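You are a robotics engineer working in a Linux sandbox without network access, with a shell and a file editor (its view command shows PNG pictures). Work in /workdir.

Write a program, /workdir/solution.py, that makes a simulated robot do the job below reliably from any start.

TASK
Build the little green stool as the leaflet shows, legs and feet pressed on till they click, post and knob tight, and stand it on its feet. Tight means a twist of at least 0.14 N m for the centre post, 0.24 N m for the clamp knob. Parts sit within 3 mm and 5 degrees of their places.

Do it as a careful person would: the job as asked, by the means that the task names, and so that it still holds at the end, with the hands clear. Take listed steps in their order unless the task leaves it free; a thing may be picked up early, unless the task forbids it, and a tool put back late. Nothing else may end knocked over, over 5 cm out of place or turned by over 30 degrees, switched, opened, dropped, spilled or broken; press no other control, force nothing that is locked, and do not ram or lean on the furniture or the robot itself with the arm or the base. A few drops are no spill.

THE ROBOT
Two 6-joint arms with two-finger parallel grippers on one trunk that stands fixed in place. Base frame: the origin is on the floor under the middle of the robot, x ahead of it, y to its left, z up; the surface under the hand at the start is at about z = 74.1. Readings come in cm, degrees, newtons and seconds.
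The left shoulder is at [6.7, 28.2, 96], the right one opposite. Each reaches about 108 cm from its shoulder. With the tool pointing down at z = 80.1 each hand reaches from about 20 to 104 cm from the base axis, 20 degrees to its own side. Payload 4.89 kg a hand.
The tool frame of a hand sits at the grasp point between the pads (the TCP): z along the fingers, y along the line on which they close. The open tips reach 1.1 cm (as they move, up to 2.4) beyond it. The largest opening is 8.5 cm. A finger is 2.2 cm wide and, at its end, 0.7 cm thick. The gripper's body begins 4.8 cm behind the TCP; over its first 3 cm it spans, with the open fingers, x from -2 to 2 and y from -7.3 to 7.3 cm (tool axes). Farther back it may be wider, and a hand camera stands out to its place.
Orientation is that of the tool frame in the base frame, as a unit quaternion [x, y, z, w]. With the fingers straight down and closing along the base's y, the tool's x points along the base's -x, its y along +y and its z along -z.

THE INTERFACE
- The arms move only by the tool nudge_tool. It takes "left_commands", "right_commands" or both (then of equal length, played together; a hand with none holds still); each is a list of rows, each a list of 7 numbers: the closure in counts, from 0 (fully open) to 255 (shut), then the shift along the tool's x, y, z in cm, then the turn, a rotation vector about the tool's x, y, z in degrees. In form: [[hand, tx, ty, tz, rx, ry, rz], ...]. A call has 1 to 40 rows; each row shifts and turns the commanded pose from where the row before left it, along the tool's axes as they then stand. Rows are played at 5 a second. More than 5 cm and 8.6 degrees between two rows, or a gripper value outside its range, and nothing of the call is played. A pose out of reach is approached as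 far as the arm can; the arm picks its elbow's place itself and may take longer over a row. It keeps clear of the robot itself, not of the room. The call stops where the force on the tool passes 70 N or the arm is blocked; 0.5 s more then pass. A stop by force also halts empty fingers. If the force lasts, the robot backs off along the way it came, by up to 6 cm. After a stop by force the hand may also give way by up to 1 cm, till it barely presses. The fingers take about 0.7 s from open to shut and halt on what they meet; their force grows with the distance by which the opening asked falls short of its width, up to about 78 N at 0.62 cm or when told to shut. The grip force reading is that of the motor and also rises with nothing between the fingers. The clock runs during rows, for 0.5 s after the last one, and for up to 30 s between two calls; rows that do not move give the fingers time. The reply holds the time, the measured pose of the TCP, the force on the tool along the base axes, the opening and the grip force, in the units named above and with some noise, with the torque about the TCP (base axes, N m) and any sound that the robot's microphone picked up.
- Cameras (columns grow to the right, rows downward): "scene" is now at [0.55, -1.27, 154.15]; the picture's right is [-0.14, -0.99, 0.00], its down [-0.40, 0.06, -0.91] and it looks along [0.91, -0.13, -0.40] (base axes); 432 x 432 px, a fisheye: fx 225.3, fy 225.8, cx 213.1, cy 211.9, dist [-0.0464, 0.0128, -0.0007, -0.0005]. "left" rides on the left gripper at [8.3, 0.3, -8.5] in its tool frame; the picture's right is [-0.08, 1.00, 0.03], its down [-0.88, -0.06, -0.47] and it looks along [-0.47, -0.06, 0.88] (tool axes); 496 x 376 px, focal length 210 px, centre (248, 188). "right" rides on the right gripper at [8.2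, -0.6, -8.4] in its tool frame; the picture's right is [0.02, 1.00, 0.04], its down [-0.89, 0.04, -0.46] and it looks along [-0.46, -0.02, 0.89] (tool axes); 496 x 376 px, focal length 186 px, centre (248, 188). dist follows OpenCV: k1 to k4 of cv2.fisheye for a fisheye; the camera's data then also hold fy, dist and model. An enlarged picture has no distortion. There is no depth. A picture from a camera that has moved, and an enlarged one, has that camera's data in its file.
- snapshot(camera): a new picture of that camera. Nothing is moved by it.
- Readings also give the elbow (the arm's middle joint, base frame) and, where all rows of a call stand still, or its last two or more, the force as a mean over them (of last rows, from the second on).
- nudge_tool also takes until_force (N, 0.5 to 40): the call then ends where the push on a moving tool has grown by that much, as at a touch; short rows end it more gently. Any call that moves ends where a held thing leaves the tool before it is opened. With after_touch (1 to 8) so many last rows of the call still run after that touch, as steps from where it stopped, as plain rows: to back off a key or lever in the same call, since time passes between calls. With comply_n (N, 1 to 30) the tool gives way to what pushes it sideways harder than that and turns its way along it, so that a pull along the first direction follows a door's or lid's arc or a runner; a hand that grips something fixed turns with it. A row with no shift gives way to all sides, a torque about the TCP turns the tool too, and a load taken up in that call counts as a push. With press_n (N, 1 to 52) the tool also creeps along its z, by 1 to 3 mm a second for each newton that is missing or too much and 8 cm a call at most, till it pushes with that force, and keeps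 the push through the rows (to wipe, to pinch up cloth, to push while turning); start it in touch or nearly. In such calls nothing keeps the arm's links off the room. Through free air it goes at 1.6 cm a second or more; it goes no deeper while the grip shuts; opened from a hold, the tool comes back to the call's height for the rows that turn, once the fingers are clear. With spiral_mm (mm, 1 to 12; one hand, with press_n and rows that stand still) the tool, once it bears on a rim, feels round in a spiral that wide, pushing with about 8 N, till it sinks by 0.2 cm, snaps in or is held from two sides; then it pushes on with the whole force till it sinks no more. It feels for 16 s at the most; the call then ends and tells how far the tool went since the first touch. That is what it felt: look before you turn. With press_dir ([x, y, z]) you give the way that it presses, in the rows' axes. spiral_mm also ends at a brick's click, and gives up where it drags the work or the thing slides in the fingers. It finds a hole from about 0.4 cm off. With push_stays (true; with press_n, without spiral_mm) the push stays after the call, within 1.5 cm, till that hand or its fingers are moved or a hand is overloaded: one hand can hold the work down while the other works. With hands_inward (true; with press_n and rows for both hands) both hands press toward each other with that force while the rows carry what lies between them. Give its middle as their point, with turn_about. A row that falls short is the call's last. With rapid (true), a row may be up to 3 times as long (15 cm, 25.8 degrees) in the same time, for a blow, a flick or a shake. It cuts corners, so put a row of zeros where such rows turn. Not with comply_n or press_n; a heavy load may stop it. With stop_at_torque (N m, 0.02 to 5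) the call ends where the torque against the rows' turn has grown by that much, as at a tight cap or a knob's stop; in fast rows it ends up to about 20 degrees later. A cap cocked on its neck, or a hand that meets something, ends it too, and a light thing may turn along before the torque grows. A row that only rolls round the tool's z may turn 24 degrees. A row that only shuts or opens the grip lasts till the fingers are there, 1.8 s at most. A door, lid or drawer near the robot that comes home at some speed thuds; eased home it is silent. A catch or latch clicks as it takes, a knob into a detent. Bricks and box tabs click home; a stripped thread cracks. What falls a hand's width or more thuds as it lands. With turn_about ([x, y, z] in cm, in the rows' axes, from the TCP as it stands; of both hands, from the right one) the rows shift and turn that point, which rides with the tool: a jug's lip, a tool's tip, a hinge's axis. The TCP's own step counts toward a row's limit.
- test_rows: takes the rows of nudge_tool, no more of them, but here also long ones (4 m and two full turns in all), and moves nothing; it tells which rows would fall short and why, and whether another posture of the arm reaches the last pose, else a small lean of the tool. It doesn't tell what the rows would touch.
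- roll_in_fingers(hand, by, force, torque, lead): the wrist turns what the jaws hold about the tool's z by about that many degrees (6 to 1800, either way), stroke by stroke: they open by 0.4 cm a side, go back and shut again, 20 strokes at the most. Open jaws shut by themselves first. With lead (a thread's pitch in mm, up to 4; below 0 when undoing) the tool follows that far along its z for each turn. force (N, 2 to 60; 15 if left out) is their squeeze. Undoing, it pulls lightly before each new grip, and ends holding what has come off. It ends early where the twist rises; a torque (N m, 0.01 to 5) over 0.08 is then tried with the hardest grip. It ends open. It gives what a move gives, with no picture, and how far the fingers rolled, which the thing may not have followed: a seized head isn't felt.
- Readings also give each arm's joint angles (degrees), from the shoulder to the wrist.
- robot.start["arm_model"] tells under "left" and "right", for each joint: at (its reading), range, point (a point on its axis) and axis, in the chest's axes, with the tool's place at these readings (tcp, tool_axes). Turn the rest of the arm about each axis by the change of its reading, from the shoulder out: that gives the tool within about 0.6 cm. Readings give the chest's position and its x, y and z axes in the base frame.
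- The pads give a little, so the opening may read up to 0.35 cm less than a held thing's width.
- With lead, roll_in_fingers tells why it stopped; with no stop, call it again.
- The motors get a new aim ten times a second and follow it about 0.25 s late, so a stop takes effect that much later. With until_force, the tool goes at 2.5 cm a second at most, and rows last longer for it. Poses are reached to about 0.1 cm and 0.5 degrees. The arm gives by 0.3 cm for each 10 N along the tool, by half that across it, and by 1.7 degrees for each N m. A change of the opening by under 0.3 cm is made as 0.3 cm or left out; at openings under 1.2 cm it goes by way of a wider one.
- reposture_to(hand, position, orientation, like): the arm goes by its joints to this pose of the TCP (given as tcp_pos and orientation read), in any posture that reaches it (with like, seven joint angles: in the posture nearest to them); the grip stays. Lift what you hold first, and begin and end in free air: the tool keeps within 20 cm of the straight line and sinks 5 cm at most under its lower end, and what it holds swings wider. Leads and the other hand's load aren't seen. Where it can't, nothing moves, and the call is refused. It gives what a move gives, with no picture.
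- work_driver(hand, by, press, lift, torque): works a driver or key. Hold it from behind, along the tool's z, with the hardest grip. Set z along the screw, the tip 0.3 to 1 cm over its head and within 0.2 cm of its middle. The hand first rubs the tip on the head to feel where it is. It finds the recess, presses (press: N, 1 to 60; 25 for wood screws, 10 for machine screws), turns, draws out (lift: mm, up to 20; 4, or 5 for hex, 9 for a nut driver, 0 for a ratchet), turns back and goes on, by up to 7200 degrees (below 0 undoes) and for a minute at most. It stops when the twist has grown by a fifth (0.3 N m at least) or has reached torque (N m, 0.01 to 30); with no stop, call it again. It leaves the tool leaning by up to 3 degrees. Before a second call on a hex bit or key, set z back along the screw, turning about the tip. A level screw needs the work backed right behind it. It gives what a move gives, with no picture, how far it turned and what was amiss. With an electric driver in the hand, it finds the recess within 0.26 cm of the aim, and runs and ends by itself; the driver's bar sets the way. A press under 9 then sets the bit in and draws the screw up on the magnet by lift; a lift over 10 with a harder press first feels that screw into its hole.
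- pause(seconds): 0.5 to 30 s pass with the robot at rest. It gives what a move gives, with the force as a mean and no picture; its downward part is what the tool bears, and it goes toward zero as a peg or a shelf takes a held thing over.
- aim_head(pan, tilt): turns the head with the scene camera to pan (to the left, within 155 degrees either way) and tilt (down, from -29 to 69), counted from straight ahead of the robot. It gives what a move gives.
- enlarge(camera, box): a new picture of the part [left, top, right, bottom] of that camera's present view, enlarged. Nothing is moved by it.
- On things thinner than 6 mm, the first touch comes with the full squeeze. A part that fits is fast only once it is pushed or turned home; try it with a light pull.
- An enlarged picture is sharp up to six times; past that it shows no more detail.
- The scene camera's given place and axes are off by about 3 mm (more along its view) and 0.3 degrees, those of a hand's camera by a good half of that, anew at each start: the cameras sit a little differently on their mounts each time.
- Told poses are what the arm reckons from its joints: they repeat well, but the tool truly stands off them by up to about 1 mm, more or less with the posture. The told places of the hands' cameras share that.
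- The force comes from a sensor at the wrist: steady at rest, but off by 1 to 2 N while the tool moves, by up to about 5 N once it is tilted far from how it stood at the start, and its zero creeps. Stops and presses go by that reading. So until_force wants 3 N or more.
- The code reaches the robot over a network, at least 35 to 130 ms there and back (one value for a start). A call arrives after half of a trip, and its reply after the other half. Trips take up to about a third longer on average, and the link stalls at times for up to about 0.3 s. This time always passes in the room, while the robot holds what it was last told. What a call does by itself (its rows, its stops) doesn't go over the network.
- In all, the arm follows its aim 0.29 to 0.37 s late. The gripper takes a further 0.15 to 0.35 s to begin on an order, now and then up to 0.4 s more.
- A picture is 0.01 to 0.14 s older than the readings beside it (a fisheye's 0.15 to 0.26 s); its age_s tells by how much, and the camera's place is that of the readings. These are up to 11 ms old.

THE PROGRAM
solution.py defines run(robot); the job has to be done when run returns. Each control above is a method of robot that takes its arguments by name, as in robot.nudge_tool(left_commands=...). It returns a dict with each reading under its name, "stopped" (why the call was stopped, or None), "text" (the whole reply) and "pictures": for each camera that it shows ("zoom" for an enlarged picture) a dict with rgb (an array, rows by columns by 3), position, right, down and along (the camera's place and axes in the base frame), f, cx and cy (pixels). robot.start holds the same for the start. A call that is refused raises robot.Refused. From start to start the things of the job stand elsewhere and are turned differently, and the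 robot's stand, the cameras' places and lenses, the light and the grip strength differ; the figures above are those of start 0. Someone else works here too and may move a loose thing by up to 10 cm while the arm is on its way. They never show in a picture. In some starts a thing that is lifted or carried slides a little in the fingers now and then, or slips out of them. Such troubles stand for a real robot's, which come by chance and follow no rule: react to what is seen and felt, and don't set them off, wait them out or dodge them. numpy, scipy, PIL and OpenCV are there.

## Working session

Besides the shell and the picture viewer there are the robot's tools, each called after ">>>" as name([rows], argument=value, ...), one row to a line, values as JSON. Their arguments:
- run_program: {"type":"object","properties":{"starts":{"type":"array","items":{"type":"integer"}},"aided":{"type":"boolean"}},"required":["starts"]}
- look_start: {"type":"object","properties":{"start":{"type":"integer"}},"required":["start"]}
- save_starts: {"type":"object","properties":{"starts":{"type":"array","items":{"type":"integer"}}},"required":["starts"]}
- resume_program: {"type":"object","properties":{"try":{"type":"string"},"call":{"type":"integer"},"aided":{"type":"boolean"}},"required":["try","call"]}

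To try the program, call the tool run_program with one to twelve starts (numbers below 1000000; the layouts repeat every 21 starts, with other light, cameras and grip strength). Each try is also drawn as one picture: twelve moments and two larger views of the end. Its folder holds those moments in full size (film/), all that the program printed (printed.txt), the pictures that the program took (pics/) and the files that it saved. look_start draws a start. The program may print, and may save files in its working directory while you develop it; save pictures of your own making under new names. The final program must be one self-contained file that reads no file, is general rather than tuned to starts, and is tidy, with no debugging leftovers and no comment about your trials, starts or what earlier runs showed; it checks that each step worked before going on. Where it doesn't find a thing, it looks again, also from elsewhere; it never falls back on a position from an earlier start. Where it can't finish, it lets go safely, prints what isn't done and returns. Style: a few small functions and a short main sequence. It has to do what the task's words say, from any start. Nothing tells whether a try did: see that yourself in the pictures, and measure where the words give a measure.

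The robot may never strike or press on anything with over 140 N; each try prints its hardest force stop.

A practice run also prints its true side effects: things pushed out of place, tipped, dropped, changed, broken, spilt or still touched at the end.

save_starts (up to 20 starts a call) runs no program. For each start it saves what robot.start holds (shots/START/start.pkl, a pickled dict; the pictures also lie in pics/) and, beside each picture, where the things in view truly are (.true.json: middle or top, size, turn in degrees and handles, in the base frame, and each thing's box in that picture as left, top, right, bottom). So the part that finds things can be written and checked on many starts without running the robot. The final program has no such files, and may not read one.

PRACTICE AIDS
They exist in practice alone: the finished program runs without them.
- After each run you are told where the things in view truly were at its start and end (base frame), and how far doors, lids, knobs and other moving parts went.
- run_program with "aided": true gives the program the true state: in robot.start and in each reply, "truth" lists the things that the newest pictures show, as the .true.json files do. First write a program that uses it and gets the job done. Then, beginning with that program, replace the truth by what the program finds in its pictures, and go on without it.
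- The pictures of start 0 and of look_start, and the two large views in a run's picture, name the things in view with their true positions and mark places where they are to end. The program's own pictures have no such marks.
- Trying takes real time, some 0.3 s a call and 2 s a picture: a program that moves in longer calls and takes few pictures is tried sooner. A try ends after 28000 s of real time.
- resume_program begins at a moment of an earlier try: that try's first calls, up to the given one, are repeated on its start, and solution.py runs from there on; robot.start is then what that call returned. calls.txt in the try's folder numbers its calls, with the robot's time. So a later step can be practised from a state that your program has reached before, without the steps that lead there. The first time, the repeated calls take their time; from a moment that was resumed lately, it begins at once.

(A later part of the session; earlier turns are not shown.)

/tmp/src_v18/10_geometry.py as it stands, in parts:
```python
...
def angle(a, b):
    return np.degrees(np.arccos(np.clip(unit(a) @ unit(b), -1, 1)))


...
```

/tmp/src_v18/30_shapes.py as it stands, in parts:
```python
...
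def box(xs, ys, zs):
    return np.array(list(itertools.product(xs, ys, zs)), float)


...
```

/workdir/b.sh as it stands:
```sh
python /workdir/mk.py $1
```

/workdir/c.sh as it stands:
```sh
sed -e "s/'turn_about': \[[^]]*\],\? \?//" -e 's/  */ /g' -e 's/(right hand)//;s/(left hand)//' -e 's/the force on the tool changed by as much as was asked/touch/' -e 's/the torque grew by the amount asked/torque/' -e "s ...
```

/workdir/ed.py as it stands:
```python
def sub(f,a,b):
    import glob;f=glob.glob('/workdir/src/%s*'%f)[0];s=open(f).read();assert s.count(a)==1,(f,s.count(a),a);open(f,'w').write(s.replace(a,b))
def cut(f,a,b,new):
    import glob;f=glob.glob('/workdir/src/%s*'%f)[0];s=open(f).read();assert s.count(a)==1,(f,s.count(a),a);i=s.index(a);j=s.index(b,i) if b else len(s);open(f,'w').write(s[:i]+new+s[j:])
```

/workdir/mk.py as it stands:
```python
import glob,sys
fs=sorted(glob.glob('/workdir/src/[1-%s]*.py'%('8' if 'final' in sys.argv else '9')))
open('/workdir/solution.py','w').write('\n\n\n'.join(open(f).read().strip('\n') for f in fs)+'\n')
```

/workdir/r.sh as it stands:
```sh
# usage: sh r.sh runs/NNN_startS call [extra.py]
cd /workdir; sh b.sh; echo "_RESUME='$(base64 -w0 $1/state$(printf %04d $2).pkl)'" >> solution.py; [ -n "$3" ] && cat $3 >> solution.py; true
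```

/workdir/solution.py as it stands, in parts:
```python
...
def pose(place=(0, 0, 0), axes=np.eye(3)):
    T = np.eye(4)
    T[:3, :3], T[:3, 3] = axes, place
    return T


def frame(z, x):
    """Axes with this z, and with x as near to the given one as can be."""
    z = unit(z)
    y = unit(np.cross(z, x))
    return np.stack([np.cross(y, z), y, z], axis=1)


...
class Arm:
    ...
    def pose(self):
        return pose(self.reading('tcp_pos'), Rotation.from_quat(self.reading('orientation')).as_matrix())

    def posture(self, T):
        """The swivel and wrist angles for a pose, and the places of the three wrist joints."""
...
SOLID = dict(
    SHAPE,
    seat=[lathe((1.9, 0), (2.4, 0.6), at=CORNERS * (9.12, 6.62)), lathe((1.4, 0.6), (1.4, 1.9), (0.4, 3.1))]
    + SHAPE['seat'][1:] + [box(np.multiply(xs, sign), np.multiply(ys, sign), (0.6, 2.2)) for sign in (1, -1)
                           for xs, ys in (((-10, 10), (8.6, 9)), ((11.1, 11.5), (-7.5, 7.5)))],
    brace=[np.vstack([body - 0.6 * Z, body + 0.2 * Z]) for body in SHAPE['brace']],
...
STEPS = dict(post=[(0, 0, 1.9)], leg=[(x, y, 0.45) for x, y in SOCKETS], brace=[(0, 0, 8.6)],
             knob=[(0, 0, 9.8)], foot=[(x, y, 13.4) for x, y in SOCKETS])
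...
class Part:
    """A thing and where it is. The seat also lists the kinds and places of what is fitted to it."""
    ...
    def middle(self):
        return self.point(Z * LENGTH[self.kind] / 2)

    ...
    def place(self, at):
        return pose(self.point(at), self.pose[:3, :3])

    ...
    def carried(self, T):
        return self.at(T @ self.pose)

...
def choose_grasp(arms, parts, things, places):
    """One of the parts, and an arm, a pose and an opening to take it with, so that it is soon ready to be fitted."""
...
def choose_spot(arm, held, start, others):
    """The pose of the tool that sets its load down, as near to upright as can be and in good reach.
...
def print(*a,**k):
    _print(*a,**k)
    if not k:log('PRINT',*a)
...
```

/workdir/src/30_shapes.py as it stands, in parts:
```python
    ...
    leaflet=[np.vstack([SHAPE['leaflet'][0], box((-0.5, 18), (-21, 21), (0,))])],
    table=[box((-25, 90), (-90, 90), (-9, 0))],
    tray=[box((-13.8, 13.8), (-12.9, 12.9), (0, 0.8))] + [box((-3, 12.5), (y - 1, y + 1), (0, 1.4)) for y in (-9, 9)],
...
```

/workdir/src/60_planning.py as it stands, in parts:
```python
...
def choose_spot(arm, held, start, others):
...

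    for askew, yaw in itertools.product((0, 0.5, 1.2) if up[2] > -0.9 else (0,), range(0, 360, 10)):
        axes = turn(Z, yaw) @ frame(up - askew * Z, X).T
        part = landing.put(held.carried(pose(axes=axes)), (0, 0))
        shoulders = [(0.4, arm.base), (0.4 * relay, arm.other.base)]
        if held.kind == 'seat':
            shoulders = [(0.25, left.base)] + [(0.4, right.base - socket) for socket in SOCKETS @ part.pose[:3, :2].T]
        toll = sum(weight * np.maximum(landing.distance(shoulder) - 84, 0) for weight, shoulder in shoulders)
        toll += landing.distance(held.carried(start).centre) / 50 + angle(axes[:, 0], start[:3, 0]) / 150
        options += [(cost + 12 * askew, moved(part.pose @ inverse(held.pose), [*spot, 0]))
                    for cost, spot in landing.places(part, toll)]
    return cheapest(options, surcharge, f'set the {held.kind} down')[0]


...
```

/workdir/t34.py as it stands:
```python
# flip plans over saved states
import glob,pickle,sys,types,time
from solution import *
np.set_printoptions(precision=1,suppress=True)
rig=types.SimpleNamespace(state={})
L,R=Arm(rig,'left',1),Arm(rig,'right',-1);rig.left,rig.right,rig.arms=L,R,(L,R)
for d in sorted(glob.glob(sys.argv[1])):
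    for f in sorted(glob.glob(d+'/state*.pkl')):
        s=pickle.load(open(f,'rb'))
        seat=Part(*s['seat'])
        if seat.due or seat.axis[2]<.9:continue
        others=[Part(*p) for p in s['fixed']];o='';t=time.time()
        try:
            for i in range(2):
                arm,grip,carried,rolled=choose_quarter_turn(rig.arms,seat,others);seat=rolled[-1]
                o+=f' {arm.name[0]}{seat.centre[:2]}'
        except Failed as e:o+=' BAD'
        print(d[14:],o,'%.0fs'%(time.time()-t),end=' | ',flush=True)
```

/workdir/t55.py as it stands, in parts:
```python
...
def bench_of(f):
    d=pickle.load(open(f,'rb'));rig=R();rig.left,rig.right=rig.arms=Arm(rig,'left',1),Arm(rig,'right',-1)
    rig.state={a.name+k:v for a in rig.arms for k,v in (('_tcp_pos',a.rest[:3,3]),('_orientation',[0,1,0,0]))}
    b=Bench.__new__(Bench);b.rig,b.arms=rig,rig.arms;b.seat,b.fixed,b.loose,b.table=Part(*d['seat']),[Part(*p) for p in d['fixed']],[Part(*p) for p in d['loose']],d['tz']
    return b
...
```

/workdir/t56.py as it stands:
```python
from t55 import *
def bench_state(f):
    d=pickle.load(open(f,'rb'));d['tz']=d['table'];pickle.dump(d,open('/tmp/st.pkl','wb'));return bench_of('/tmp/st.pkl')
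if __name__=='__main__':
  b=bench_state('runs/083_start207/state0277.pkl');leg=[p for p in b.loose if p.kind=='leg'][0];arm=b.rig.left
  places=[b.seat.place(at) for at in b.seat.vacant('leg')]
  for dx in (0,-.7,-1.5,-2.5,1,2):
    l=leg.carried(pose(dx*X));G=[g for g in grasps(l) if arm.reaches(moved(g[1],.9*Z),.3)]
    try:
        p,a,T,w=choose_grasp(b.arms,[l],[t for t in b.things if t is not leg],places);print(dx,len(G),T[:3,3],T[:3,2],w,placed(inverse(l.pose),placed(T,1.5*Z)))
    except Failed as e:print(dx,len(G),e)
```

```bash
cd /workdir && cat > /tmp/e.py <<'E'
from ed import *
sub('30','''    table=[box((-25, 90), (-90, 90), (-9, 0))],''','''    table=[box((-25, 90), (-90, 90), (-9, 0)), box((-70, 0), (-110, -63.5), (0, 19))],  # With the chest beside it.''')
E
python - < /tmp/e.py; sh b.sh final; tail -12 t37.py; (time python t37.py src 0 'runs/086_start2[12]*') 2>&1 | tail -22 > /tmp/a.txt & (cd /workdir; python t37.py /tmp/src_v18 0 'runs/086_start2[12]*' 2>&1 | tail -22 > /tmp/b.txt); wait; cat /tmp/a.txt /tmp/b.txt | cut -c1-220
```

```text
        s=pickle.load(open(f,'rb'))
        if s['calibrated']:break
    else:continue
    fk=Fake();b=Bench.__new__(Bench);b.rig=Rig(fk);b.arms=b.rig.arms;fk.b=b;fk.worst=dict(leaflet=(99,),rest=(99,))
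    b.seat=Part(*s['seat']);b.fixed=[Part(*p) for p in s['fixed']];b.loose=[Part(*p) for p in s['loose']];b.table=s['table'];b.snags=[];b.stray=None;b.eyes=dict.fromkeys(b.arms)
    o=''
    try:
        for fk.kind in ['post']+['leg']*4+['brace']:mount(b,fk.kind)
    except (Failed,AttributeError) as e:o=str(e)
    rows+=fk.rows;n+=1
    if o or fk.worst['leaflet'][0]<float(sys.argv[2]) or fk.worst['rest'][0]<0:print(d[14:],int(d[14:])%21,*fk.worst['leaflet'],*(('| rest',)+fk.worst['rest'])*int(fk.worst['rest'][0]<0),o,flush=True)
  print(n,'runs, rows',rows//n)
10 runs, rows 875

real	1m47.158s
user	1m46.188s
sys	0m0.104s
10 runs, rows 875
```

```bash
cd /workdir && cat > t63.py <<'E'
from t55 import *
import solution as S,glob
from multiprocessing import Pool
full=list(S.SOLID['table'])
def one(f):
    b=bench_of(f);out=[]
    for p in b.loose:
        if p.middle[1]<b.seat.middle[1]-25:
            r=[]
            for sol in (full[:1],full):
                S.SOLID['table']=sol
                try:r.append(choose_grasp(b.arms,[p],b.things,[b.seat.place(at) for at in STEPS[p.kind]])[2])
                except Failed:r.append(np.zeros((4,4)))
            if np.abs(r[0]-r[1]).max()>.01:out.append((p.kind,p.middle.round(),r[0][:3,2].round(2),r[1][:3,2].round(2)))
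    return f[8:],out
if __name__=='__main__':
    with Pool(2) as P:
        for f,o in P.imap(one,sorted(glob.glob('/tmp/sv/*.pkl'))):
            if o:print(f,o)
E
time python t63.py | cut -c1-260; python t34.py 'runs/086_start22[1-9]'
```

```text
221  l[77. -1.] l[80. -0.] 0s | 222  r[79. -4.] l[82. -3.] 1s | 223  l[81. -2.] l[81. -2.] 0s | 226  r[81. -8.] r[81. -8.] 0s | 227  r[ 81. -24.] r[ 81. -24.] 0s | 228  l[84. -8.] l[84. -8.] 0s | 229  l[84. -6.] l[86. -6.] 0s | 
real	1m25.638s
user	2m49.546s
sys	0m0.122s
```

```bash
cd /workdir && ls runs/086_start230 | grep state | tr '\n' ' '; sh r.sh runs/086_start230 505
```

```text
state0004.pkl state0041.pkl state0104.pkl state0141.pkl state0167.pkl state0207.pkl state0222.pkl state0230.pkl state0270.pkl state0311.pkl state0335.pkl state0366.pkl state0438.pkl state0466.pkl state0483.pkl state0505.pkl state0599.pkl state0607.pkl state0635.pkl state0668.pkl state0750.pkl state0772.pkl state0779.pkl state0787.pkl state0810.pkl state0811.pkl 
```

>>> resume_program(try="086_start230", call=505)

```text
start 230: the program ran to its end; ended at 1606 s after 413 calls; force stops 0; side effects: ks foot1 on the floor; picture: runs/088_start230/film.png
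truly, at the start (base frame, cm): stool seat middle [84.0, 0.8, 75.6], turned 13.0 degrees; cross brace middle [92.2, -37.6, 75.4], turned -98.0 degrees; centre post middle [65.1, 30.3, 75.9], turned 57.0 degrees; stool leg middle [66.4, 24.6, 81.7], turned -148.0 degrees; stool leg middle [63.5, 36.3, 75.3], turned -156.0 degrees; stool leg middle [92.6, 35.2, 75.3], turned -92.0 degrees; stool leg middle [92.2, 22.2, 75.3], turned -123.0 degrees; clamp knob middle [67.0, -26.4, 75.5], turned -11.0 degrees; rubber foot middle [62.1, 16.4, 75.6], turned -161.0 degrees; rubber foot middle [66.9, -42.1, 75.6], turned 173.0 degrees; rubber foot middle [73.4, -45.8, 75.6], turned -26.0 degrees; rubber foot middle [71.2, -37.8, 75.6], turned 102.0 degrees; stool leg insert middle [73.2, 25.7, 75.3], turned -74.0 degrees; stool brace insert middle [79.0, -36.0, 74.4], turned -79.0 degrees
truly, at the end (base frame, cm): 
truly, parts that move: desk fan speed dial turns from 0 (shut) to 120 (open) degrees: 0 at the start, 0 to 0 on the way, 0 at the end
Mishap: the foot slipped out of the right hand.
Mishap: no foot is to be seen.
Mishap: no foot is to be seen.
Mishap: no foot is to be seen.
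Mishap: no foot is to be seen.
Mishap: no foot is to be seen.
Mishap: no foot is to be seen.
Mishap: no foot is to be seen.
Mishap: no foot is to be seen.
Not done: fit a foot, stand the stool on its feet.
```

```bash
cd /workdir && L=runs/088_start230/log.txt; n=$(grep -n 'foot slipped' $L | cut -d: -f1); head -n $((n+1)) $L | grep 'GRASP\|SEEN\|LOAD\|PRINT\|leant\|==\|FAILED\|press_n' | sh c.sh 170 | tail -50; head -n $((n+1)) $L | tail -12 | sh c.sh 150
```

```text
== mount foot real 1098
GRASP right seat [73.21 -6.14 86.17] [ 0. 0. -1.] w5.8 held [-0. 0. 12.52]
== pick real 1098
GRASP right seat [73.21 -6.14 86.17] [ 0. 0. -1.] w5.8 held [-0. 0. 12.52]
SEEN seat [73.18 -6.08 75.49] ax[-0. -0. 1.] q0.83 q2 0.84 
GRASP right seat [73.18 -6.08 86.16] [ 0. 0. -1.] w5.8 held [ 0. 0. 12.52]
== set_down real 1117
== pick real 1133
GRASP right foot [ 71.28 -37.68 77.1 ] [-0.01 -0.01 -1. ] w5.2 held [ 0. -0. 2.63]
SEEN foot [ 71.12 -37.8 75.71] ax[-0.01 -0. 1. ] q0.97 q2 0.97 hole 0.03 -1.00
GRASP right foot [ 71.11 -37.8 77.23] [ 0.01 0. -1. ] w5.2 held [-0. 0. 2.63]
LOAD foot [ 71.25 -37.85 79.03] ax[-0.01 0. 1. ] q0.80 held [-0.17 -0.03 3.3 ] [ 0. 0. -1.]
== line_up real 1156
LOAD foot [ 77.47 -10.34 91.38] ax[-0. 0. 1.] q0.83 held [-0.12 -0.03 3.31] [ 0. 0. -1.]
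 #43 t969 {press_n: 12, spiral_mm: 6} R8 [77.5, -10.36, 90.34] F[-0.7, 0.3, 2.6] Mz-0.02 op3.36/28 q7=109 the right tool went since the first touch: [-0.01, 0.01, -1.18] 
== mount foot real 1185
== pick real 1185
GRASP right foot [ 73.5 -45.69 77.01] [ 0.03 -0.04 -1. ] w5.2 held [ 0. -0. 2.63]
SEEN foot [ 73.35 -45.79 75.77] ax[-0.01 0.01 1. ] q0.96 q2 0.96 hole 0.03 -1.00
GRASP right foot [ 73.33 -45.79 77.28] [ 0.01 -0.01 -1. ] w5.2 held [0. 0. 2.63]
LOAD foot [ 73.47 -45.85 79.52] ax[-0.02 0.01 1. ] q0.86 held [-0.02 -0. 2.77] [-0. 0. -1.]
== line_up real 1201
LOAD foot [ 65.5 -12.69 91.2 ] ax[0. 0. 1.] q0.84 held [-0.06 -0. 2.79] [-0. 0. -1.]
== push_top real 1218
 #75 t1014 {press_n: 18} R8 [65.66, -12.63, 91.77] F[-2.8, -1.6, 18.0] Mz0.01 op0.0/41 q7=110 heard: snap
== mount foot real 1232
== pick real 1232
GRASP right foot [ 74.45 -19.57 76.16] [-0.09 0.03 -1. ] w5.2 held [ 0. -0. 2.63]
SEEN foot [ 74.24 -19.57 74.51] ax[-0.01 -0.01 -1. ] q0.97 q2 0.98 hole -1.00 0.28
GRASP right foot [ 75.33 -20.45 76.15] [-0.54 0.44 -0.72] w5.2 held [ 0.63 -0. 1.34]
LOAD foot [ 74.6 -19.62 78.27] ax[-0.01 -0.01 -1. ] q0.30 held [0.6 0. 1.47] [-0.7 -0. 0.72]
== set_down real 1251
== pick real 1269
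GRASP right foot [ 64.95 -21.08 76.39] [-0.69 0.12 -0.72] w5.2 held [0.8 0. 2.12]
SEEN foot [ 63.48 -21.11 75.28] ax[ 0.98 -0.17 0.04] q0.85 q2 0.89 hole -1.00 -1.00
GRASP right foot [ 64.36 -21.26 76.28] [-0.66 0.11 -0.75] w5.2 held [ 0.8 -0. 2.12]
LOAD foot [ 63.45 -21.16 79.23] ax[ 0.98 -0.17 0.05] q0.86 held [ 0.8 -0. 2.13] [-0.72 0. -0.7 ]
== set_down real 1290
 #114 FAILED [47.92, 33.0, 119.91] 8.53 0.1 [69.2, -57.31, 87.48] 2.75 0.0
PRINT Mishap: the foot slipped out of the right hand.
== free_hands real 1298
 #107 t1081 R1 [64.34, -21.2, 76.27] F[1.0, -1.4, 2.1] Mz-0.18 op3.19/3 q7=10
 #108 t1082 R1 [64.34, -21.2, 76.27] F[0.9, -1.1, 2.2] Mz-0.15 op3.19/3 q7=10
 #109 t1084 R1 [64.35, -21.2, 76.28] F[0.9, -1.5, 2.0] Mz-0.18 op3.0/9 q7=10
 #110 t1085 R1 [64.35, -21.2, 76.28] F[1.0, -1.6, 1.8] Mz-0.19 op3.0/9 q7=10
 #111 t1087 R5 [64.33, -21.31, 80.23] F[0.2, -1.2, 0.1] Mz-0.18 op3.0/9 q7=10
LOAD foot [ 63.45 -21.16 79.23] ax[ 0.98 -0.17 0.05] q0.86 held [ 0.8 -0. 2.13] [-0.72 0. -0.7 ]
== set_down real 1290
 #114 FAILED [47.92, 33.0, 119.91] 8.53 0.1 [69.2, -57.31, 87.48] 2.75 0.0
PRINT Mishap: the foot slipped out of the right hand.
== free_hands real 1298
```

```bash
cd /workdir && ls runs/088_start230 | grep state | head -5 | tr '\n' ' '; cat > t64.py <<'E'
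from t56 import *
import solution as S,glob
b=bench_state(sorted(glob.glob('runs/088_start230/state*'))[2]);arm=b.rig.right;print(b.seat.middle,[(p.kind,p.middle) for p in b.loose]);b.loose=[]
held=Part('foot',pose([.8,0,2.13],frame(np.array([-.72,0,-.7]),Y)),1.015)
start=pose([64.33,-21.31,80.23],frame(np.array([-.66,.11,-.75]),-X))
def ch(options,sur,w):
    R=[]
    for cost,*o in sorted(options,key=lambda o:o[0]):
        if cost>7:break
        R.append((cost+sur(*o),cost,o[0]))
    R.sort(key=lambda r:r[0]);seen=[]
    for t,c,T in R:
        m=held.carried(T).middle
        if all(np.linalg.norm(m-s)>6 for s in seen):seen.append(m);print('%.2f %.2f'%(t,c),m.round(),T[:3,2].round(2),arm.posture(T)[0].round())
        if len(seen)>9:break
    return [R[0][2]]
S.cheapest=ch
S.choose_spot(arm,held,start,b.things)
E
sh b.sh final; python t64.py
```

```text
state0004.pkl state0046.pkl state0079.pkl state0114.pkl state0136.pkl [70.11 -3.08 75.5 ] [('foot', array([ 74.31, -19.52,  74.66]))]
4.59 2.61 [ 70. -20.  75.] [ 0.67  0.25 -0.7 ] [ -3. -45. -12. -12.]
4.60 2.62 [ 70. -58.  75.] [ 0.55 -0.46 -0.7 ] [ 20. -44.  14.  14.]
4.99 3.03 [ 64. -21.  75.] [ 0.71  0.12 -0.7 ] [ -6. -46.  -3.  -3.]
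5.08 2.69 [ 76. -56.  75.] [ 0.67 -0.25 -0.7 ] [ 23. -46.  -2.  -2.]
6.01 3.91 [88. -4. 75.] [ 0.    0.72 -0.7 ] [ -4.  -4. -46. -84.]
6.26 4.29 [ 64. -56.  75.] [ 0.67 -0.25 -0.7 ] [ 30. -45.  -7.  -7.]
6.36 4.23 [ 92. -12.  75.] [-0.12  0.71 -0.7 ] [   1.   11.  -45. -105.]
6.52 4.56 [59. 11. 75.] [ 0.62  0.36 -0.7 ] [-36. -46.   4.   4.]
6.79 4.84 [ 63. -49.  75.] [ 0.67 -0.25 -0.7 ] [ 21. -46.  -1.  -1.]
6.87 4.86 [ 68. -64.  75.] [ 0.36 -0.62 -0.7 ] [ 21. -39.  27.  29.]
```

```bash
cd /workdir && python - <<'E'
from ed import *
sub('60','.centre) / 50 + angle(axes','.centre) / 25 + angle(axes')
E
awk 'length>120' src/[1-8]*.py; sh b.sh; cp -r src /tmp/src_v19
```

```text
(no output)
```

>>> run_program(starts=[231,232,233,234,235,236,238,240,241,242,243,244])

```text
start 231: the program ran to its end; ended at 1075 s after 592 calls; force stops 0; side effects: none; picture: runs/089_start231/film.png
truly, at the start (base frame, cm): stool seat middle [76.5, -11.6, 75.9], turned -103.0 degrees; cross brace middle [76.2, -54.3, 75.8], turned -158.0 degrees; centre post middle [67.9, 19.5, 76.1], turned 19.0 degrees; stool leg middle [74.9, 31.4, 75.9], turned -14.0 degrees; stool leg middle [75.8, 13.9, 82.1], turned -60.0 degrees; stool leg middle [87.5, 30.8, 75.6], turned 179.0 degrees; stool leg middle [93.7, 18.8, 75.6], turned 81.0 degrees; clamp knob middle [63.4, 10.4, 75.8], turned -104.0 degrees; rubber foot middle [66.3, -30.0, 76.0], turned -119.0 degrees; rubber foot middle [61.8, -45.1, 76.0], turned 179.0 degrees; rubber foot middle [69.6, -35.3, 76.0], turned -117.0 degrees; rubber foot middle [74.2, -36.0, 76.0], turned 69.0 degrees; stool leg insert middle [76.1, 18.7, 75.6], turned -99.0 degrees; stool brace insert middle [76.8, -40.9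, 74.8], turned -106.0 degrees
truly, at the end (base frame, cm): stool seat middle [79.9, -11.0, 87.9], turned -179.0 degrees; cross brace middle [79.9, -11.0, 80.5], turned -179.0 degrees; stool leg middle [71.3, -5.2, 82.0], turned 103.0 degrees; stool leg middle [88.3, -4.9, 82.0], turned 46.0 degrees; stool leg middle [71.5, -17.1, 82.0], turned 100.0 degrees; rubber foot middle [88.3, -4.9, 75.2], turned 5.0 degrees; rubber foot middle [71.3, -5.2, 75.2], turned -13.0 degrees; rubber foot middle [71.5, -17.1, 75.2], turned -78.0 degrees; rubber foot middle [88.5, -16.9, 75.2], turned 162.0 degrees
The stool is built and stands on its feet.

start 232: the program ran to its end; ended at 1156 s after 652 calls; force stops 0; side effects: none; picture: runs/089_start232/film.png
truly, at the start (base frame, cm): stool seat middle [82.2, -6.9, 76.0], turned -79.0 degrees; cross brace middle [92.9, -42.0, 75.9], turned 1.0 degrees; centre post middle [81.4, 6.2, 75.5], turned 97.0 degrees; stool leg middle [71.0, 25.9, 76.5], turned -47.0 degrees; stool leg middle [71.1, 18.6, 76.5], turned -34.0 degrees; stool leg middle [92.5, 41.5, 75.7], turned -123.0 degrees; stool leg middle [99.0, 30.7, 75.7], turned -103.0 degrees; clamp knob middle [73.6, -46.5, 75.9], turned -44.0 degrees; rubber foot middle [75.5, 15.7, 76.1], turned 19.0 degrees; rubber foot middle [70.0, -35.3, 76.0], turned 121.0 degrees; rubber foot middle [95.7, -25.0, 75.3], turned -21.0 degrees; rubber foot middle [65.4, -46.3, 75.9], turned 44.0 degrees; stool brace insert middle [79.6, -37.1, 74.8], turned -86.0 degrees
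truly, at the end (base frame, cm): stool seat middle [82.8, -7.3, 87.9], turned 177.0 degrees; cross brace middle [82.9, -7.4, 80.5], turned -3.0 degrees; stool leg middle [91.6, -1.9, 82.1], turned -89.0 degrees; stool leg middle [74.8, -0.9, 82.1], turned 75.0 degrees; stool leg middle [90.9, -13.7, 82.1], turned 76.0 degrees; stool leg middle [74.1, -12.8, 82.1], turned 114.0 degrees; rubber foot middle [91.6, -1.9, 75.3], turned -22.0 degrees; rubber foot middle [74.8, -0.9, 75.3], turned 133.0 degrees; rubber foot middle [90.9, -13.7, 75.3], turned 18.0 degrees; rubber foot middle [74.1, -12.8, 75.3], turned 129.0 degrees
Mishap: the brace slipped out of the right hand.
The stool is built and stands on its feet.

start 233: the program ran to its end; ended at 1110 s after 632 calls; force stops 0; side effects: none; picture: runs/089_start233/film.png
truly, at the start (base frame, cm): stool seat middle [84.1, -4.2, 76.5], turned -1.0 degrees; cross brace middle [83.5, -41.7, 76.5], turned -100.0 degrees; centre post middle [65.2, 11.1, 76.0], turned 80.0 degrees; stool leg middle [77.7, 27.3, 77.0], turned -177.0 degrees; stool leg middle [68.1, 30.8, 76.8], turned 125.0 degrees; stool leg middle [94.0, 38.5, 76.2], turned -111.0 degrees; stool leg middle [99.7, 16.7, 76.2], turned 13.0 degrees; clamp knob middle [75.1, 22.3, 76.3], turned -128.0 degrees; rubber foot middle [64.9, -30.4, 76.5], turned -117.0 degrees; rubber foot middle [65.8, -50.8, 76.5], turned 146.0 degrees; rubber foot middle [65.8, -35.9, 76.5], turned -129.0 degrees; rubber foot middle [62.8, -45.9, 76.5], turned -4.0 degrees; stool brace insert middle [76.2, -40.2, 75.3], turned -94.0 degrees; stool leg insert middle [82.3, 20.0, 76.2], turned -93.0 degrees
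truly, at the end (base frame, cm): stool seat middle [80.0, -8.5, 88.4], turned -38.0 degrees; cross brace middle [79.9, -8.5, 81.0], turned 142.0 degrees; stool leg middle [69.7, -8.1, 82.5], turned 70.0 degrees; stool leg middle [90.3, -9.0, 82.5], turned -109.0 degrees; stool leg middle [83.0, -18.4, 82.5], turned 3.0 degrees; stool leg middle [76.9, 1.3, 82.5], turned -22.0 degrees; rubber foot middle [76.9, 1.3, 75.8], turned -111.0 degrees; rubber foot middle [90.3, -9.0, 75.8], turned 106.0 degrees; rubber foot middle [69.7, -8.1, 75.8], turned -90.0 degrees; rubber foot middle [83.0, -18.4, 75.8], turned -24.0 degrees
Mishap: the leg is no longer where it was seen.
Mishap: the foot slipped out of the right hand.
The stool is built and stands on its feet.

start 234: the program ran to its end; ended at 1480 s after 849 calls; force stops 0; side effects: none; picture: runs/089_start234/film.png
truly, at the start (base frame, cm): stool seat middle [87.1, -12.3, 75.5], turned -43.0 degrees; cross brace middle [90.3, -47.7, 75.7], turned 38.0 degrees; centre post middle [78.4, -2.8, 75.0], turned -44.0 degrees; stool leg middle [84.4, 38.3, 75.2], turned 94.0 degrees; stool leg middle [77.5, 18.1, 76.0], turned -3.0 degrees; stool leg middle [106.2, 12.5, 75.2], turned -154.0 degrees; stool leg middle [91.8, 13.0, 81.6], turned 3.0 degrees; clamp knob middle [70.6, 21.6, 75.4], turned -114.0 degrees; rubber foot middle [75.0, -31.8, 75.6], turned 76.0 degrees; rubber foot middle [67.4, -46.1, 75.6], turned 119.0 degrees; rubber foot middle [75.8, -39.1, 75.6], turned -105.0 degrees; rubber foot middle [69.0, -35.4, 75.6], turned -78.0 degrees; stool brace insert middle [81.7, -39.8, 74.4], turned -107.0 degrees; stool leg insert middle [82.8, 17.1, 75.2], turned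 -85.0 degrees
truly, at the end (base frame, cm): stool seat middle [82.9, -9.6, 87.4], turned -8.0 degrees; cross brace middle [83.0, -9.6, 80.0], turned 172.0 degrees; stool leg middle [90.4, -16.6, 81.6], turned -89.0 degrees; stool leg middle [92.1, -4.9, 81.6], turned -95.0 degrees; stool leg middle [75.4, -2.5, 81.6], turned 93.0 degrees; stool leg middle [73.7, -14.2, 81.6], turned 169.0 degrees; rubber foot middle [75.4, -2.5, 74.8], turned -77.0 degrees; rubber foot middle [73.7, -14.2, 74.8], turned -67.0 degrees; rubber foot middle [92.1, -4.9, 74.8], turned 98.0 degrees; rubber foot middle [90.4, -16.6, 74.8], turned 84.0 degrees
Mishap: the fingers met something beside the post.
Mishap: the right hand missed the foot.
Mishap: the right hand did not get to its place.
Mishap: the foot slipped out of the right hand.
Mishap: the foot did not go on.
Mishap: the foot slipped out of the right hand.
The stool is built and stands on its feet.

start 235: the program ran to its end; ended at 1265 s after 724 calls; force stops 0; side effects: none; picture: runs/089_start235/film.png
truly, at the start (base frame, cm): stool seat middle [87.9, -1.7, 74.9], turned 101.0 degrees; cross brace middle [92.9, -39.6, 74.9], turned 70.0 degrees; centre post middle [64.2, 4.7, 74.4], turned -108.0 degrees; stool leg middle [66.5, 37.6, 74.9], turned 146.0 degrees; stool leg middle [64.7, 19.8, 75.3], turned 72.0 degrees; stool leg middle [97.3, 20.9, 74.6], turned 1.0 degrees; stool leg middle [94.0, 27.3, 74.6], turned 2.0 degrees; clamp knob middle [74.9, -47.0, 74.8], turned 22.0 degrees; rubber foot middle [75.5, -24.8, 75.0], turned 55.0 degrees; rubber foot middle [72.7, -34.2, 75.0], turned 11.0 degrees; rubber foot middle [72.2, -29.9, 75.0], turned -76.0 degrees;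 rubber foot middle [69.0, 24.0, 74.9], turned 127.0 degrees; stool brace insert middle [83.2, -35.4, 73.8], turned -87.0 degrees
truly, at the end (base frame, cm): stool seat middle [82.2, -2.5, 86.8], turned 141.0 degrees; cross brace middle [82.2, -2.5, 79.4], turned -39.0 degrees; stool leg middle [85.1, -12.4, 80.9], turned -110.0 degrees; stool leg middle [92.5, -3.1, 80.9], turned -95.0 degrees; stool leg middle [71.9, -1.9, 80.9], turned 100.0 degrees; stool leg middle [79.3, 7.4, 80.9], turned 3.0 degrees; rubber foot middle [79.3, 7.4, 74.2], turned -93.0 degrees; rubber foot middle [85.1, -12.4, 74.2], turned -81.0 degrees; rubber foot middle [92.5, -3.1, 74.2], turned 83.0 degrees; rubber foot middle [71.9, -1.9, 74.2], turned 44.0 degrees
Mishap: the left hand missed the foot.
Mishap: the foot slipped out of the right hand.
Mishap: the right hand did not get to its place.
The stool is built and stands on its feet.

start 236: the program ran to its end; ended at 1081 s after 624 calls; force stops 0; side effects: none; picture: runs/089_start236/film.png
truly, at the start (base frame, cm): stool seat middle [83.2, 1.4, 75.5], turned 103.0 degrees; cross brace middle [85.8, -33.6, 75.6], turned 112.0 degrees; centre post middle [72.8, 31.9, 75.8], turned 14.0 degrees; stool leg middle [67.9, 27.2, 76.0], turned 97.0 degrees; stool leg middle [77.3, 50.0, 75.3], turned 93.0 degrees; stool leg middle [99.8, 31.6, 75.3], turned -157.0 degrees; stool leg middle [96.9, 48.3, 75.3], turned 46.0 degrees; clamp knob middle [71.0, -28.0, 75.5], turned -139.0 degrees; rubber foot middle [70.0, -20.6, 75.6], turned -100.0 degrees; rubber foot middle [71.5, -40.4, 75.6], turned 17.0 degrees; rubber foot middle [73.0, 17.9, 75.6], turned -169.0 degrees; rubber foot middle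 [73.1, -33.4, 75.6], turned 121.0 degrees; stool leg insert middle [78.9, 28.0, 75.3], turned -78.0 degrees
truly, at the end (base frame, cm): stool seat middle [80.4, 1.1, 87.2], turned 158.0 degrees; cross brace middle [80.4, 1.1, 80.0], turned 158.0 degrees; stool leg middle [90.2, 3.4, 81.5], turned -71.0 degrees; stool leg middle [85.9, -7.4, 81.5], turned -153.0 degrees; stool leg middle [74.9, 9.6, 81.5], turned 139.0 degrees; stool leg middle [70.5, -1.3, 81.5], turned 50.0 degrees; rubber foot middle [74.9, 9.6, 74.8], turned -101.0 degrees; rubber foot middle [85.9, -7.4, 74.8], turned -23.0 degrees; rubber foot middle [70.5, -1.3, 74.8], turned -17.0 degrees; rubber foot middle [90.2, 3.4, 74.8], turned 132.0 degrees
Mishap: the fingers met something beside the post.
Mishap: the fingers met something beside the post.
The stool is built and stands on its feet.

start 238: the program ran to its end; ended at 1137 s after 613 calls; force stops 0; side effects: none; picture: runs/089_start238/film.png
truly, at the start (base frame, cm): stool seat middle [89.9, -11.7, 75.8], turned -147.0 degrees; cross brace middle [99.4, -50.8, 75.7], turned -118.0 degrees; centre post middle [64.3, 18.7, 76.0], turned 22.0 degrees; stool leg middle [65.4, 11.2, 76.0], turned 150.0 degrees; stool leg middle [91.3, 9.8, 75.5], turned -77.0 degrees; stool leg middle [93.5, 29.9, 75.5], turned -88.0 degrees; stool leg middle [87.3, 17.2, 81.7], turned 8.0 degrees; clamp knob middle [74.6, -52.7, 75.7], turned -67.0 degrees; rubber foot middle [79.7, -33.2, 75.9], turned 169.0 degrees; rubber foot middle [69.1, 7.4, 75.8], turned -18.0 degrees; rubber foot middle [78.0, -40.8, 75.9], turned -70.0 degrees; rubber foot middle [74.7, -46.5, 75.9], turned 102.0 degrees; stool leg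 insert middle [77.8, 18.4, 75.5], turned -69.0 degrees; stool brace insert middle [88.9, -46.3, 74.7], turned -105.0 degrees
truly, at the end (base frame, cm): stool seat middle [84.0, -10.5, 87.3], turned -14.0 degrees; cross brace middle [84.0, -10.5, 80.1], turned 166.0 degrees; stool leg middle [93.3, -6.9, 81.6], turned -82.0 degrees; stool leg middle [77.5, -3.0, 81.6], turned 42.0 degrees; stool leg middle [90.6, -18.1, 81.6], turned -74.0 degrees; stool leg middle [74.7, -14.2, 81.6], turned 173.0 degrees; rubber foot middle [77.5, -3.0, 75.1], turned -87.0 degrees; rubber foot middle [74.7, -14.2, 75.1], turned -162.0 degrees; rubber foot middle [90.6, -18.1, 75.1], turned 85.0 degrees; rubber foot middle [93.3, -6.9, 75.1], turned 173.0 degrees
The stool is built and stands on its feet.

start 240: the program ran to its end; ended at 1032 s after 597 calls; force stops 0; side effects: none; picture: runs/089_start240/film.png
truly, at the start (base frame, cm): stool seat middle [81.9, -23.1, 76.2], turned -168.0 degrees; cross brace middle [83.4, -60.8, 76.3], turned -93.0 degrees; centre post middle [66.3, 17.1, 76.5], turned 40.0 degrees; stool leg middle [69.5, -3.3, 76.7], turned 167.0 degrees; stool leg middle [90.9, 0.0, 76.7], turned 130.0 degrees; stool leg middle [93.5, 10.2, 81.6], turned -3.0 degrees; stool leg middle [93.6, 17.6, 76.0], turned -57.0 degrees; clamp knob middle [65.1, -45.0, 76.1], turned -144.0 degrees; rubber foot middle [71.4, -39.1, 76.3], turned 93.0 degrees; rubber foot middle [60.1, -57.9, 76.3], turned -43.0 degrees; rubber foot middle [70.0, 7.3, 76.3], turned -24.0 degrees; rubber foot middle [57.8, -52.7, 76.0], turned 41.0 degrees; stool leg insert middle [76.9, 8.1, 76.0], turned -88.0 degrees; stool brace insert middle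 [74.7, -51.8, 75.1], turned -109.0 degrees
truly, at the end (base frame, cm): stool seat middle [75.4, -20.1, 88.2], turned -98.0 degrees; cross brace middle [75.5, -20.1, 80.8], turned 82.0 degrees; stool leg middle [70.8, -10.9, 82.3], turned -65.0 degrees; stool leg middle [82.5, -12.6, 82.3], turned 107.0 degrees; stool leg middle [68.4, -27.6, 82.3], turned 119.0 degrees; clamp knob middle [75.4, -20.1, 79.3], turned 56.0 degrees; rubber foot middle [82.5, -12.6, 75.5], turned -110.0 degrees; rubber foot middle [68.4, -27.6, 75.5], turned -38.0 degrees; rubber foot middle [80.1, -29.3, 75.5], turned -101.0 degrees; rubber foot middle [70.8, -10.9, 75.5], turned -103.0 degrees
The stool is built and stands on its feet.

start 241: the program ran to its end; ended at 1021 s after 583 calls; force stops 0; side effects: none; picture: runs/089_start241/film.png
truly, at the start (base frame, cm): stool seat middle [79.5, -22.9, 76.6], turned -165.0 degrees; cross brace middle [78.5, -57.7, 76.8], turned -121.0 degrees; centre post middle [74.3, 7.6, 77.0], turned -58.0 degrees; stool leg middle [74.0, 14.6, 82.6], turned -177.0 degrees; stool leg middle [94.0, -8.5, 76.3], turned 102.0 degrees; stool leg middle [88.3, 25.4, 76.3], turned -91.0 degrees; stool leg middle [97.9, 7.4, 76.3], turned 22.0 degrees; clamp knob middle [64.2, -2.1, 75.7], turned 28.0 degrees; rubber foot middle [66.8, -43.5, 76.7], turned 92.0 degrees; rubber foot middle [58.5, -61.9, 76.7], turned -55.0 degrees; rubber foot middle [59.2, -52.4, 76.7], turned 27.0 degrees; rubber foot middle [61.6, -41.1, 76.7], turned -45.0 degrees; stool brace insert middle [70.9, -55.1, 75.6], turned -107.0 degrees; stool leg insert middle [80.7, 6.9, 76.3], turned -88.0 degrees
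truly, at the end (base frame, cm): stool seat middle [77.9, -20.2, 88.2], turned -177.0 degrees; cross brace middle [77.9, -20.2, 81.0], turned -177.0 degrees; stool leg middle [70.0, -26.4, 82.5], turned 98.0 degrees; stool leg middle [69.4, -14.9, 82.5], turned 30.0 degrees; stool leg middle [85.7, -14.0, 82.5], turned -36.0 degrees; rubber foot middle [70.0, -26.4, 75.9], turned 76.0 degrees; rubber foot middle [69.4, -14.9, 75.9], turned 176.0 degrees; rubber foot middle [85.7, -14.0, 75.9], turned 174.0 degrees
The stool is built and stands on its feet.

start 242: the program ran to its end; ended at 1124 s after 629 calls; force stops 0; side effects: none; picture: runs/089_start242/film.png
truly, at the start (base frame, cm): stool seat middle [81.4, -0.5, 76.3], turned -80.0 degrees; cross brace middle [88.2, -38.2, 76.4], turned 160.0 degrees; centre post middle [69.5, 28.7, 76.6], turned 121.0 degrees; stool leg middle [69.8, 22.3, 76.8], turned -11.0 degrees; stool leg middle [70.6, 12.4, 76.0], turned -88.0 degrees; stool leg middle [96.4, 31.6, 76.0], turned 4.0 degrees; stool leg middle [103.9, 23.1, 76.0], turned -120.0 degrees; clamp knob middle [67.8, 37.4, 76.2], turned -25.0 degrees; rubber foot middle [65.7, -24.1, 76.3], turned 77.0 degrees; rubber foot middle [68.9, -42.7, 76.3], turned -175.0 degrees; rubber foot middle [68.0, -35.7, 76.3], turned -119.0 degrees; rubber foot middle [72.0, -24.9, 76.3], turned 125.0 degrees; stool leg insert middle [79.6, 29.2, 76.0], turned -85.0 degrees; stool brace insert middle [78.4, -30.2, 75.1], turned -78.0 degrees
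truly, at the end (base frame, cm): stool seat middle [80.0, -1.2, 88.7], turned -1.0 degrees; cross brace middle [80.1, -1.2, 81.0], turned 179.0 degrees; stool leg middle [71.4, 5.2, 82.6], turned 25.0 degrees; stool leg middle [88.9, 4.8, 82.6], turned -155.0 degrees; stool leg middle [71.2, -7.1, 82.6], turned 86.0 degrees; rubber foot middle [71.2, -7.1, 75.6], turned -169.0 degrees; rubber foot middle [88.9, 4.8, 75.6], turned -82.0 degrees; rubber foot middle [71.4, 5.2, 75.6], turned 120.0 degrees
Mishap: the leg is no longer where it was seen.
The stool is built and stands on its feet.

start 243: the program ran to its end; ended at 1007 s after 591 calls; force stops 0; side effects: none; picture: runs/089_start243/film.png
truly, at the start (base frame, cm): stool seat middle [87.6, -3.9, 75.5], turned -4.0 degrees; cross brace middle [88.2, -34.6, 75.7], turned 139.0 degrees; centre post middle [85.9, 48.0, 75.0], turned 51.0 degrees; stool leg middle [74.6, 35.6, 75.9], turned 3.0 degrees; stool leg middle [75.3, 23.0, 75.9], turned -31.0 degrees; stool leg middle [102.6, 25.2, 75.4], turned 72.0 degrees; stool leg middle [101.3, 17.7, 80.6], turned -154.0 degrees; clamp knob middle [84.1, 14.1, 74.6], turned -98.0 degrees; rubber foot middle [74.6, -27.1, 75.6], turned 69.0 degrees; rubber foot middle [68.9, -42.0, 75.6], turned 82.0 degrees; rubber foot middle [64.6, -25.5, 75.6], turned 85.0 degrees; rubber foot middle [68.9, -37.4, 75.6], turned -169.0 degrees; stool leg insert middle [84.0, 27.4, 75.2], turned -106.0 degrees; stool brace insert middle [79.0, -31.8, 74.4], turned -84.0 degrees
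truly, at the end (base frame, cm): stool seat middle [82.6, 1.0, 86.9], turned -30.0 degrees; cross brace middle [82.5, 1.1, 79.8], turned 150.0 degrees; stool leg middle [78.4, 10.1, 81.3], turned -41.0 degrees; stool leg middle [92.5, 1.9, 81.3], turned -20.0 degrees; stool leg middle [72.7, 0.1, 81.3], turned 143.0 degrees; stool leg middle [86.7, -8.0, 81.3], turned 64.0 degrees; rubber foot middle [86.7, -8.0, 74.8], turned -40.0 degrees; rubber foot middle [78.4, 10.1, 74.8], turned -122.0 degrees; rubber foot middle [92.5, 1.9, 74.8], turned -24.0 degrees; rubber foot middle [72.7, 0.1, 74.8], turned -66.0 degrees
The stool is built and stands on its feet.

start 244: the program ran to its end; ended at 1080 s after 614 calls; force stops 0; side effects: none; picture: runs/089_start244/film.png
truly, at the start (base frame, cm): stool seat middle [87.5, -1.7, 75.1], turned -80.0 degrees; cross brace middle [94.7, -43.2, 75.2], turned 121.0 degrees; centre post middle [64.4, 30.5, 75.4], turned -19.0 degrees; stool leg middle [68.7, 37.5, 75.5], turned 47.0 degrees; stool leg middle [85.8, 12.6, 74.8], turned -89.0 degrees; stool leg middle [96.6, 24.7, 74.8], turned 100.0 degrees; stool leg middle [85.9, 22.1, 81.3], turned -61.0 degrees; clamp knob middle [69.4, 21.3, 75.0], turned 135.0 degrees; rubber foot middle [69.1, -26.3, 75.2], turned 145.0 degrees; rubber foot middle [77.4, -41.8, 75.2], turned 120.0 degrees; rubber foot middle [80.1, -29.5, 75.2], turned -5.0 degrees; rubber foot middle [71.9, -36.3, 75.2], turned -171.0 degrees; stool brace insert middle [85.7, -33.8, 74.0], turned -74.0 degrees; stool leg insert middle [76.9, 26.5, 74.8], turned -87.0 degrees
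truly, at the end (base frame, cm): stool seat middle [81.9, -1.8, 87.2], turned -13.0 degrees; cross brace middle [81.8, -1.8, 79.7], turned 167.0 degrees; stool leg middle [91.6, 2.2, 81.3], turned -44.0 degrees; stool leg middle [88.9, -9.6, 81.3], turned 13.0 degrees; stool leg middle [74.9, 6.0, 81.3], turned 83.0 degrees; stool leg middle [72.2, -5.7, 81.3], turned -117.0 degrees; rubber foot middle [91.6, 2.2, 74.4], turned -129.0 degrees; rubber foot middle [72.2, -5.7, 74.4], turned -38.0 degrees; rubber foot middle [74.9, 6.0, 74.4], turned -93.0 degrees; rubber foot middle [88.9, -9.6, 74.4], turned 172.0 degrees
Mishap: the left hand missed the knob.
The stool is built and stands on its feet.
```

```bash
cd /workdir && grep -c leant runs/089*/log.txt | grep -v ':0'; for s in 234 235; do L=runs/089_start$s/log.txt; grep -B9 'did not get' $L | sh c.sh 220; echo; done; grep -B11 'met something' runs/089_start236/log.txt runs/089_start234/log.txt -h | grep -v ' [LR]1 ' | sh c.sh 130
```

```text
 #579 t1004 R1 [75.01, -31.79, 77.17] F[-1.3, 0.6, 1.5] Mz0.01 op2.48/30 q7=-3
 #580 t1004 R1 [75.01, -31.79, 77.18] F[-1.1, 0.8, 1.1] Mz0.01 op2.88/16 q7=-3 stopped in row 1 : the held thing left the tool
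 #581 t1006 R1 [75.01, -31.79, 77.2] F[-1.1, 0.5, 0.4] Mz0.01 op3.12/4 q7=-3 stopped in row 1 : the held thing left the tool
 #582 t1007 R1 [75.01, -31.78, 77.24] F[-1.3, 0.6, 1.4] Mz0.01 op2.48/31 q7=-3
 #583 t1007 R1 [75.01, -31.78, 77.23] F[-1.2, 0.7, 0.5] Mz0.02 op3.12/3 q7=-3 stopped in row 1 : the held thing left the tool
 #584 t1008 R1 [75.01, -31.77, 77.27] F[-1.1, 0.6, 1.1] Mz0.01 op2.65/36 q7=-3
 #585 t1009 R1 [75.01, -31.77, 77.27] F[-1.2, 0.5, 0.4] Mz0.01 op3.12/4 q7=-3 stopped in row 1 : the held thing left the tool
 #586 t1010 R1 [75.01, -31.79, 77.32] F[-1.5, 0.6, 1.4] Mz0.01 op2.48/30 q7=-3
 #587 t1011 R5 [74.97, -31.79, 80.06] F[-1.3, 0.1, 0.3] Mz-0.01 op2.95/20 q7=-3 stopped in row 3 : the held thing left the tool
PRINT Mishap: the right hand did not get to its place.

 #605 t1044 R1 [80.05, -21.67, 76.23] F[0.3, -2.0, 2.8] Mz0.21 op2.99/5 q7=-40
 #606 t1045 R1 [80.04, -21.67, 76.23] F[0.1, -2.1, 3.4] Mz0.21 op2.81/9 q7=-40
 #607 t1046 R1 [80.04, -21.67, 76.23] F[0.6, -2.2, 3.3] Mz0.23 op2.81/9 q7=-40
 #608 t1048 R5 [80.06, -21.66, 80.15] F[0.8, -0.8, -0.1] Mz0.1 op2.83/9 q7=-40
LOAD foot [ 81.55 -21.06 78.19] ax[ 0.03 -0.32 -0.95] q0.96 held [-0.95 0.01 1.72] [ 0.68 -0. 0.73]
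== set_down real 1230
 #611 t1054 R25 [65.8, -18.87, 94.86] F[0.5, -0.8, -0.7] Mz0.0 op2.81/8 q7=-111 stopped in row 16 : the held thing left the tool
PRINT Mishap: the right hand did not get to its place.

SEEN post [72.77 31.02 75.55] ax[ 0.02 1. -0.05] q0.71 q2 0.76 
GRASP left post [72.73 28.94 76.9 ] [-0. -0.05 -1. ] w4.3 held [1.11 0. 1.24]
 #61 t109 L3 [72.73, 29.39, 84.47] F[0.7, 0.0, 0.4] Mz-0.02 op4.4/0 q7=87
 #62 t110 L3 [72.76, 29.14, 80.55] F[0.6, -0.1, 0.7] Mz-0.02 op4.4/0 q7=87
 #63 t112 {until_force: 5} L10 [72.74, 28.93, 78.4] F[0.2, -0.3, 1.2] Mz-0.01 op4.4/0 q7=88 stopped in row 8 : touch
 #64 t114 L4 [72.75, 29.01, 78.62] F[-0.3, -0.5, 0.4] Mz-0.03 op4.4/0 q7=87
 #67 t118 {until_force: 9} L6 [72.8, 28.92, 78.4] F[0.1, -0.6, 1.0] Mz-0.02 op4.4/0 q7=88 stopped in row 4 : touch
 #68 t120 L7 [72.69, 29.4, 84.38] F[0.2, -0.2, 0.1] Mz-0.02 op4.4/0 q7=87
PRINT Mishap: the fingers met something beside the post.
--
SEEN post [72.9 30.86 75.75] ax[ 0.03 1. -0.05] q0.79 q2 0.78 
GRASP left post [72.57 30.31 77.47] [-0.14 -0.05 -0.99] w4.3 held [ 2.61 -0. 1.63]
 #82 t152 L2 [73.57, 30.7, 84.93] F[0.8, -0.6, 0.4] Mz-0.02 op4.4/0 q7=86
 #83 t154 L3 [73.09, 30.48, 81.15] F[0.2, -0.4, 0.8] Mz-0.01 op4.4/0 q7=86
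 #84 t156 {until_force: 5} L10 [72.82, 30.43, 78.84] F[0.2, -0.3, 0.9] Mz-0.02 op4.4/0 q7=86 stopped in row 8 : touch
 #85 t157 L4 [72.82, 30.42, 79.05] F[0.3, -0.2, 0.5] Mz-0.03 op4.4/0 q7=86
 #88 t161 {until_force: 9} L6 [72.73, 30.35, 78.85] F[0.5, -0.7, 0.9] Mz-0.04 op4.4/0 q7=86 stopped in row 5 : touch
 #89 t164 L7 [73.65, 30.62, 84.84] F[0.5, -0.5, 0.1] Mz-0.02 op4.4/0 q7=85
PRINT Mishap: the fingers met something beside the post.
--
SEEN post [79.12 -1.88 74.9 ] ax[-0.69 -0.73 0.01] q0.84 q2 0.84 
GRASP left post [79.63 -0.54 76.13] [-0. -0. -1.] w4.3 held [1.98 0. 1.24]
 #63 t122 L2 [79.67, -0.5, 83.59] F[0.4, -1.3, 0.3] Mz0.01 op4.33/0 q7=-113
 #64 t123 L3 [79.68, -0.48, 79.86] F[0.2, 0.0, 0.1] Mz0.02 op4.33/0 q7=-113
 #65 t125 {until_force: 5} L10 [79.65, -0.58, 77.78] F[0.6, -0.4, -0.3] Mz0.01 op4.33/0 q7=-112 stopped in row 8 : touch
 #66 t126 L4 [79.66, -0.59, 77.98] F[0.5, -0.5, -0.3] Mz0.0 op4.33/0 q7=-112
 #69 t130 {until_force: 9} L7 [79.66, -0.61, 77.69] F[0.8, 0.4, -0.4] Mz0.01 op4.33/0 q7=-112 stopped in row 5 : touch
 #70 t132 L6 [79.59, -0.48, 83.69] F[0.6, -0.5, -0.5] Mz-0.01 op4.33/0 q7=-112
PRINT Mishap: the fingers met something beside the post.
```

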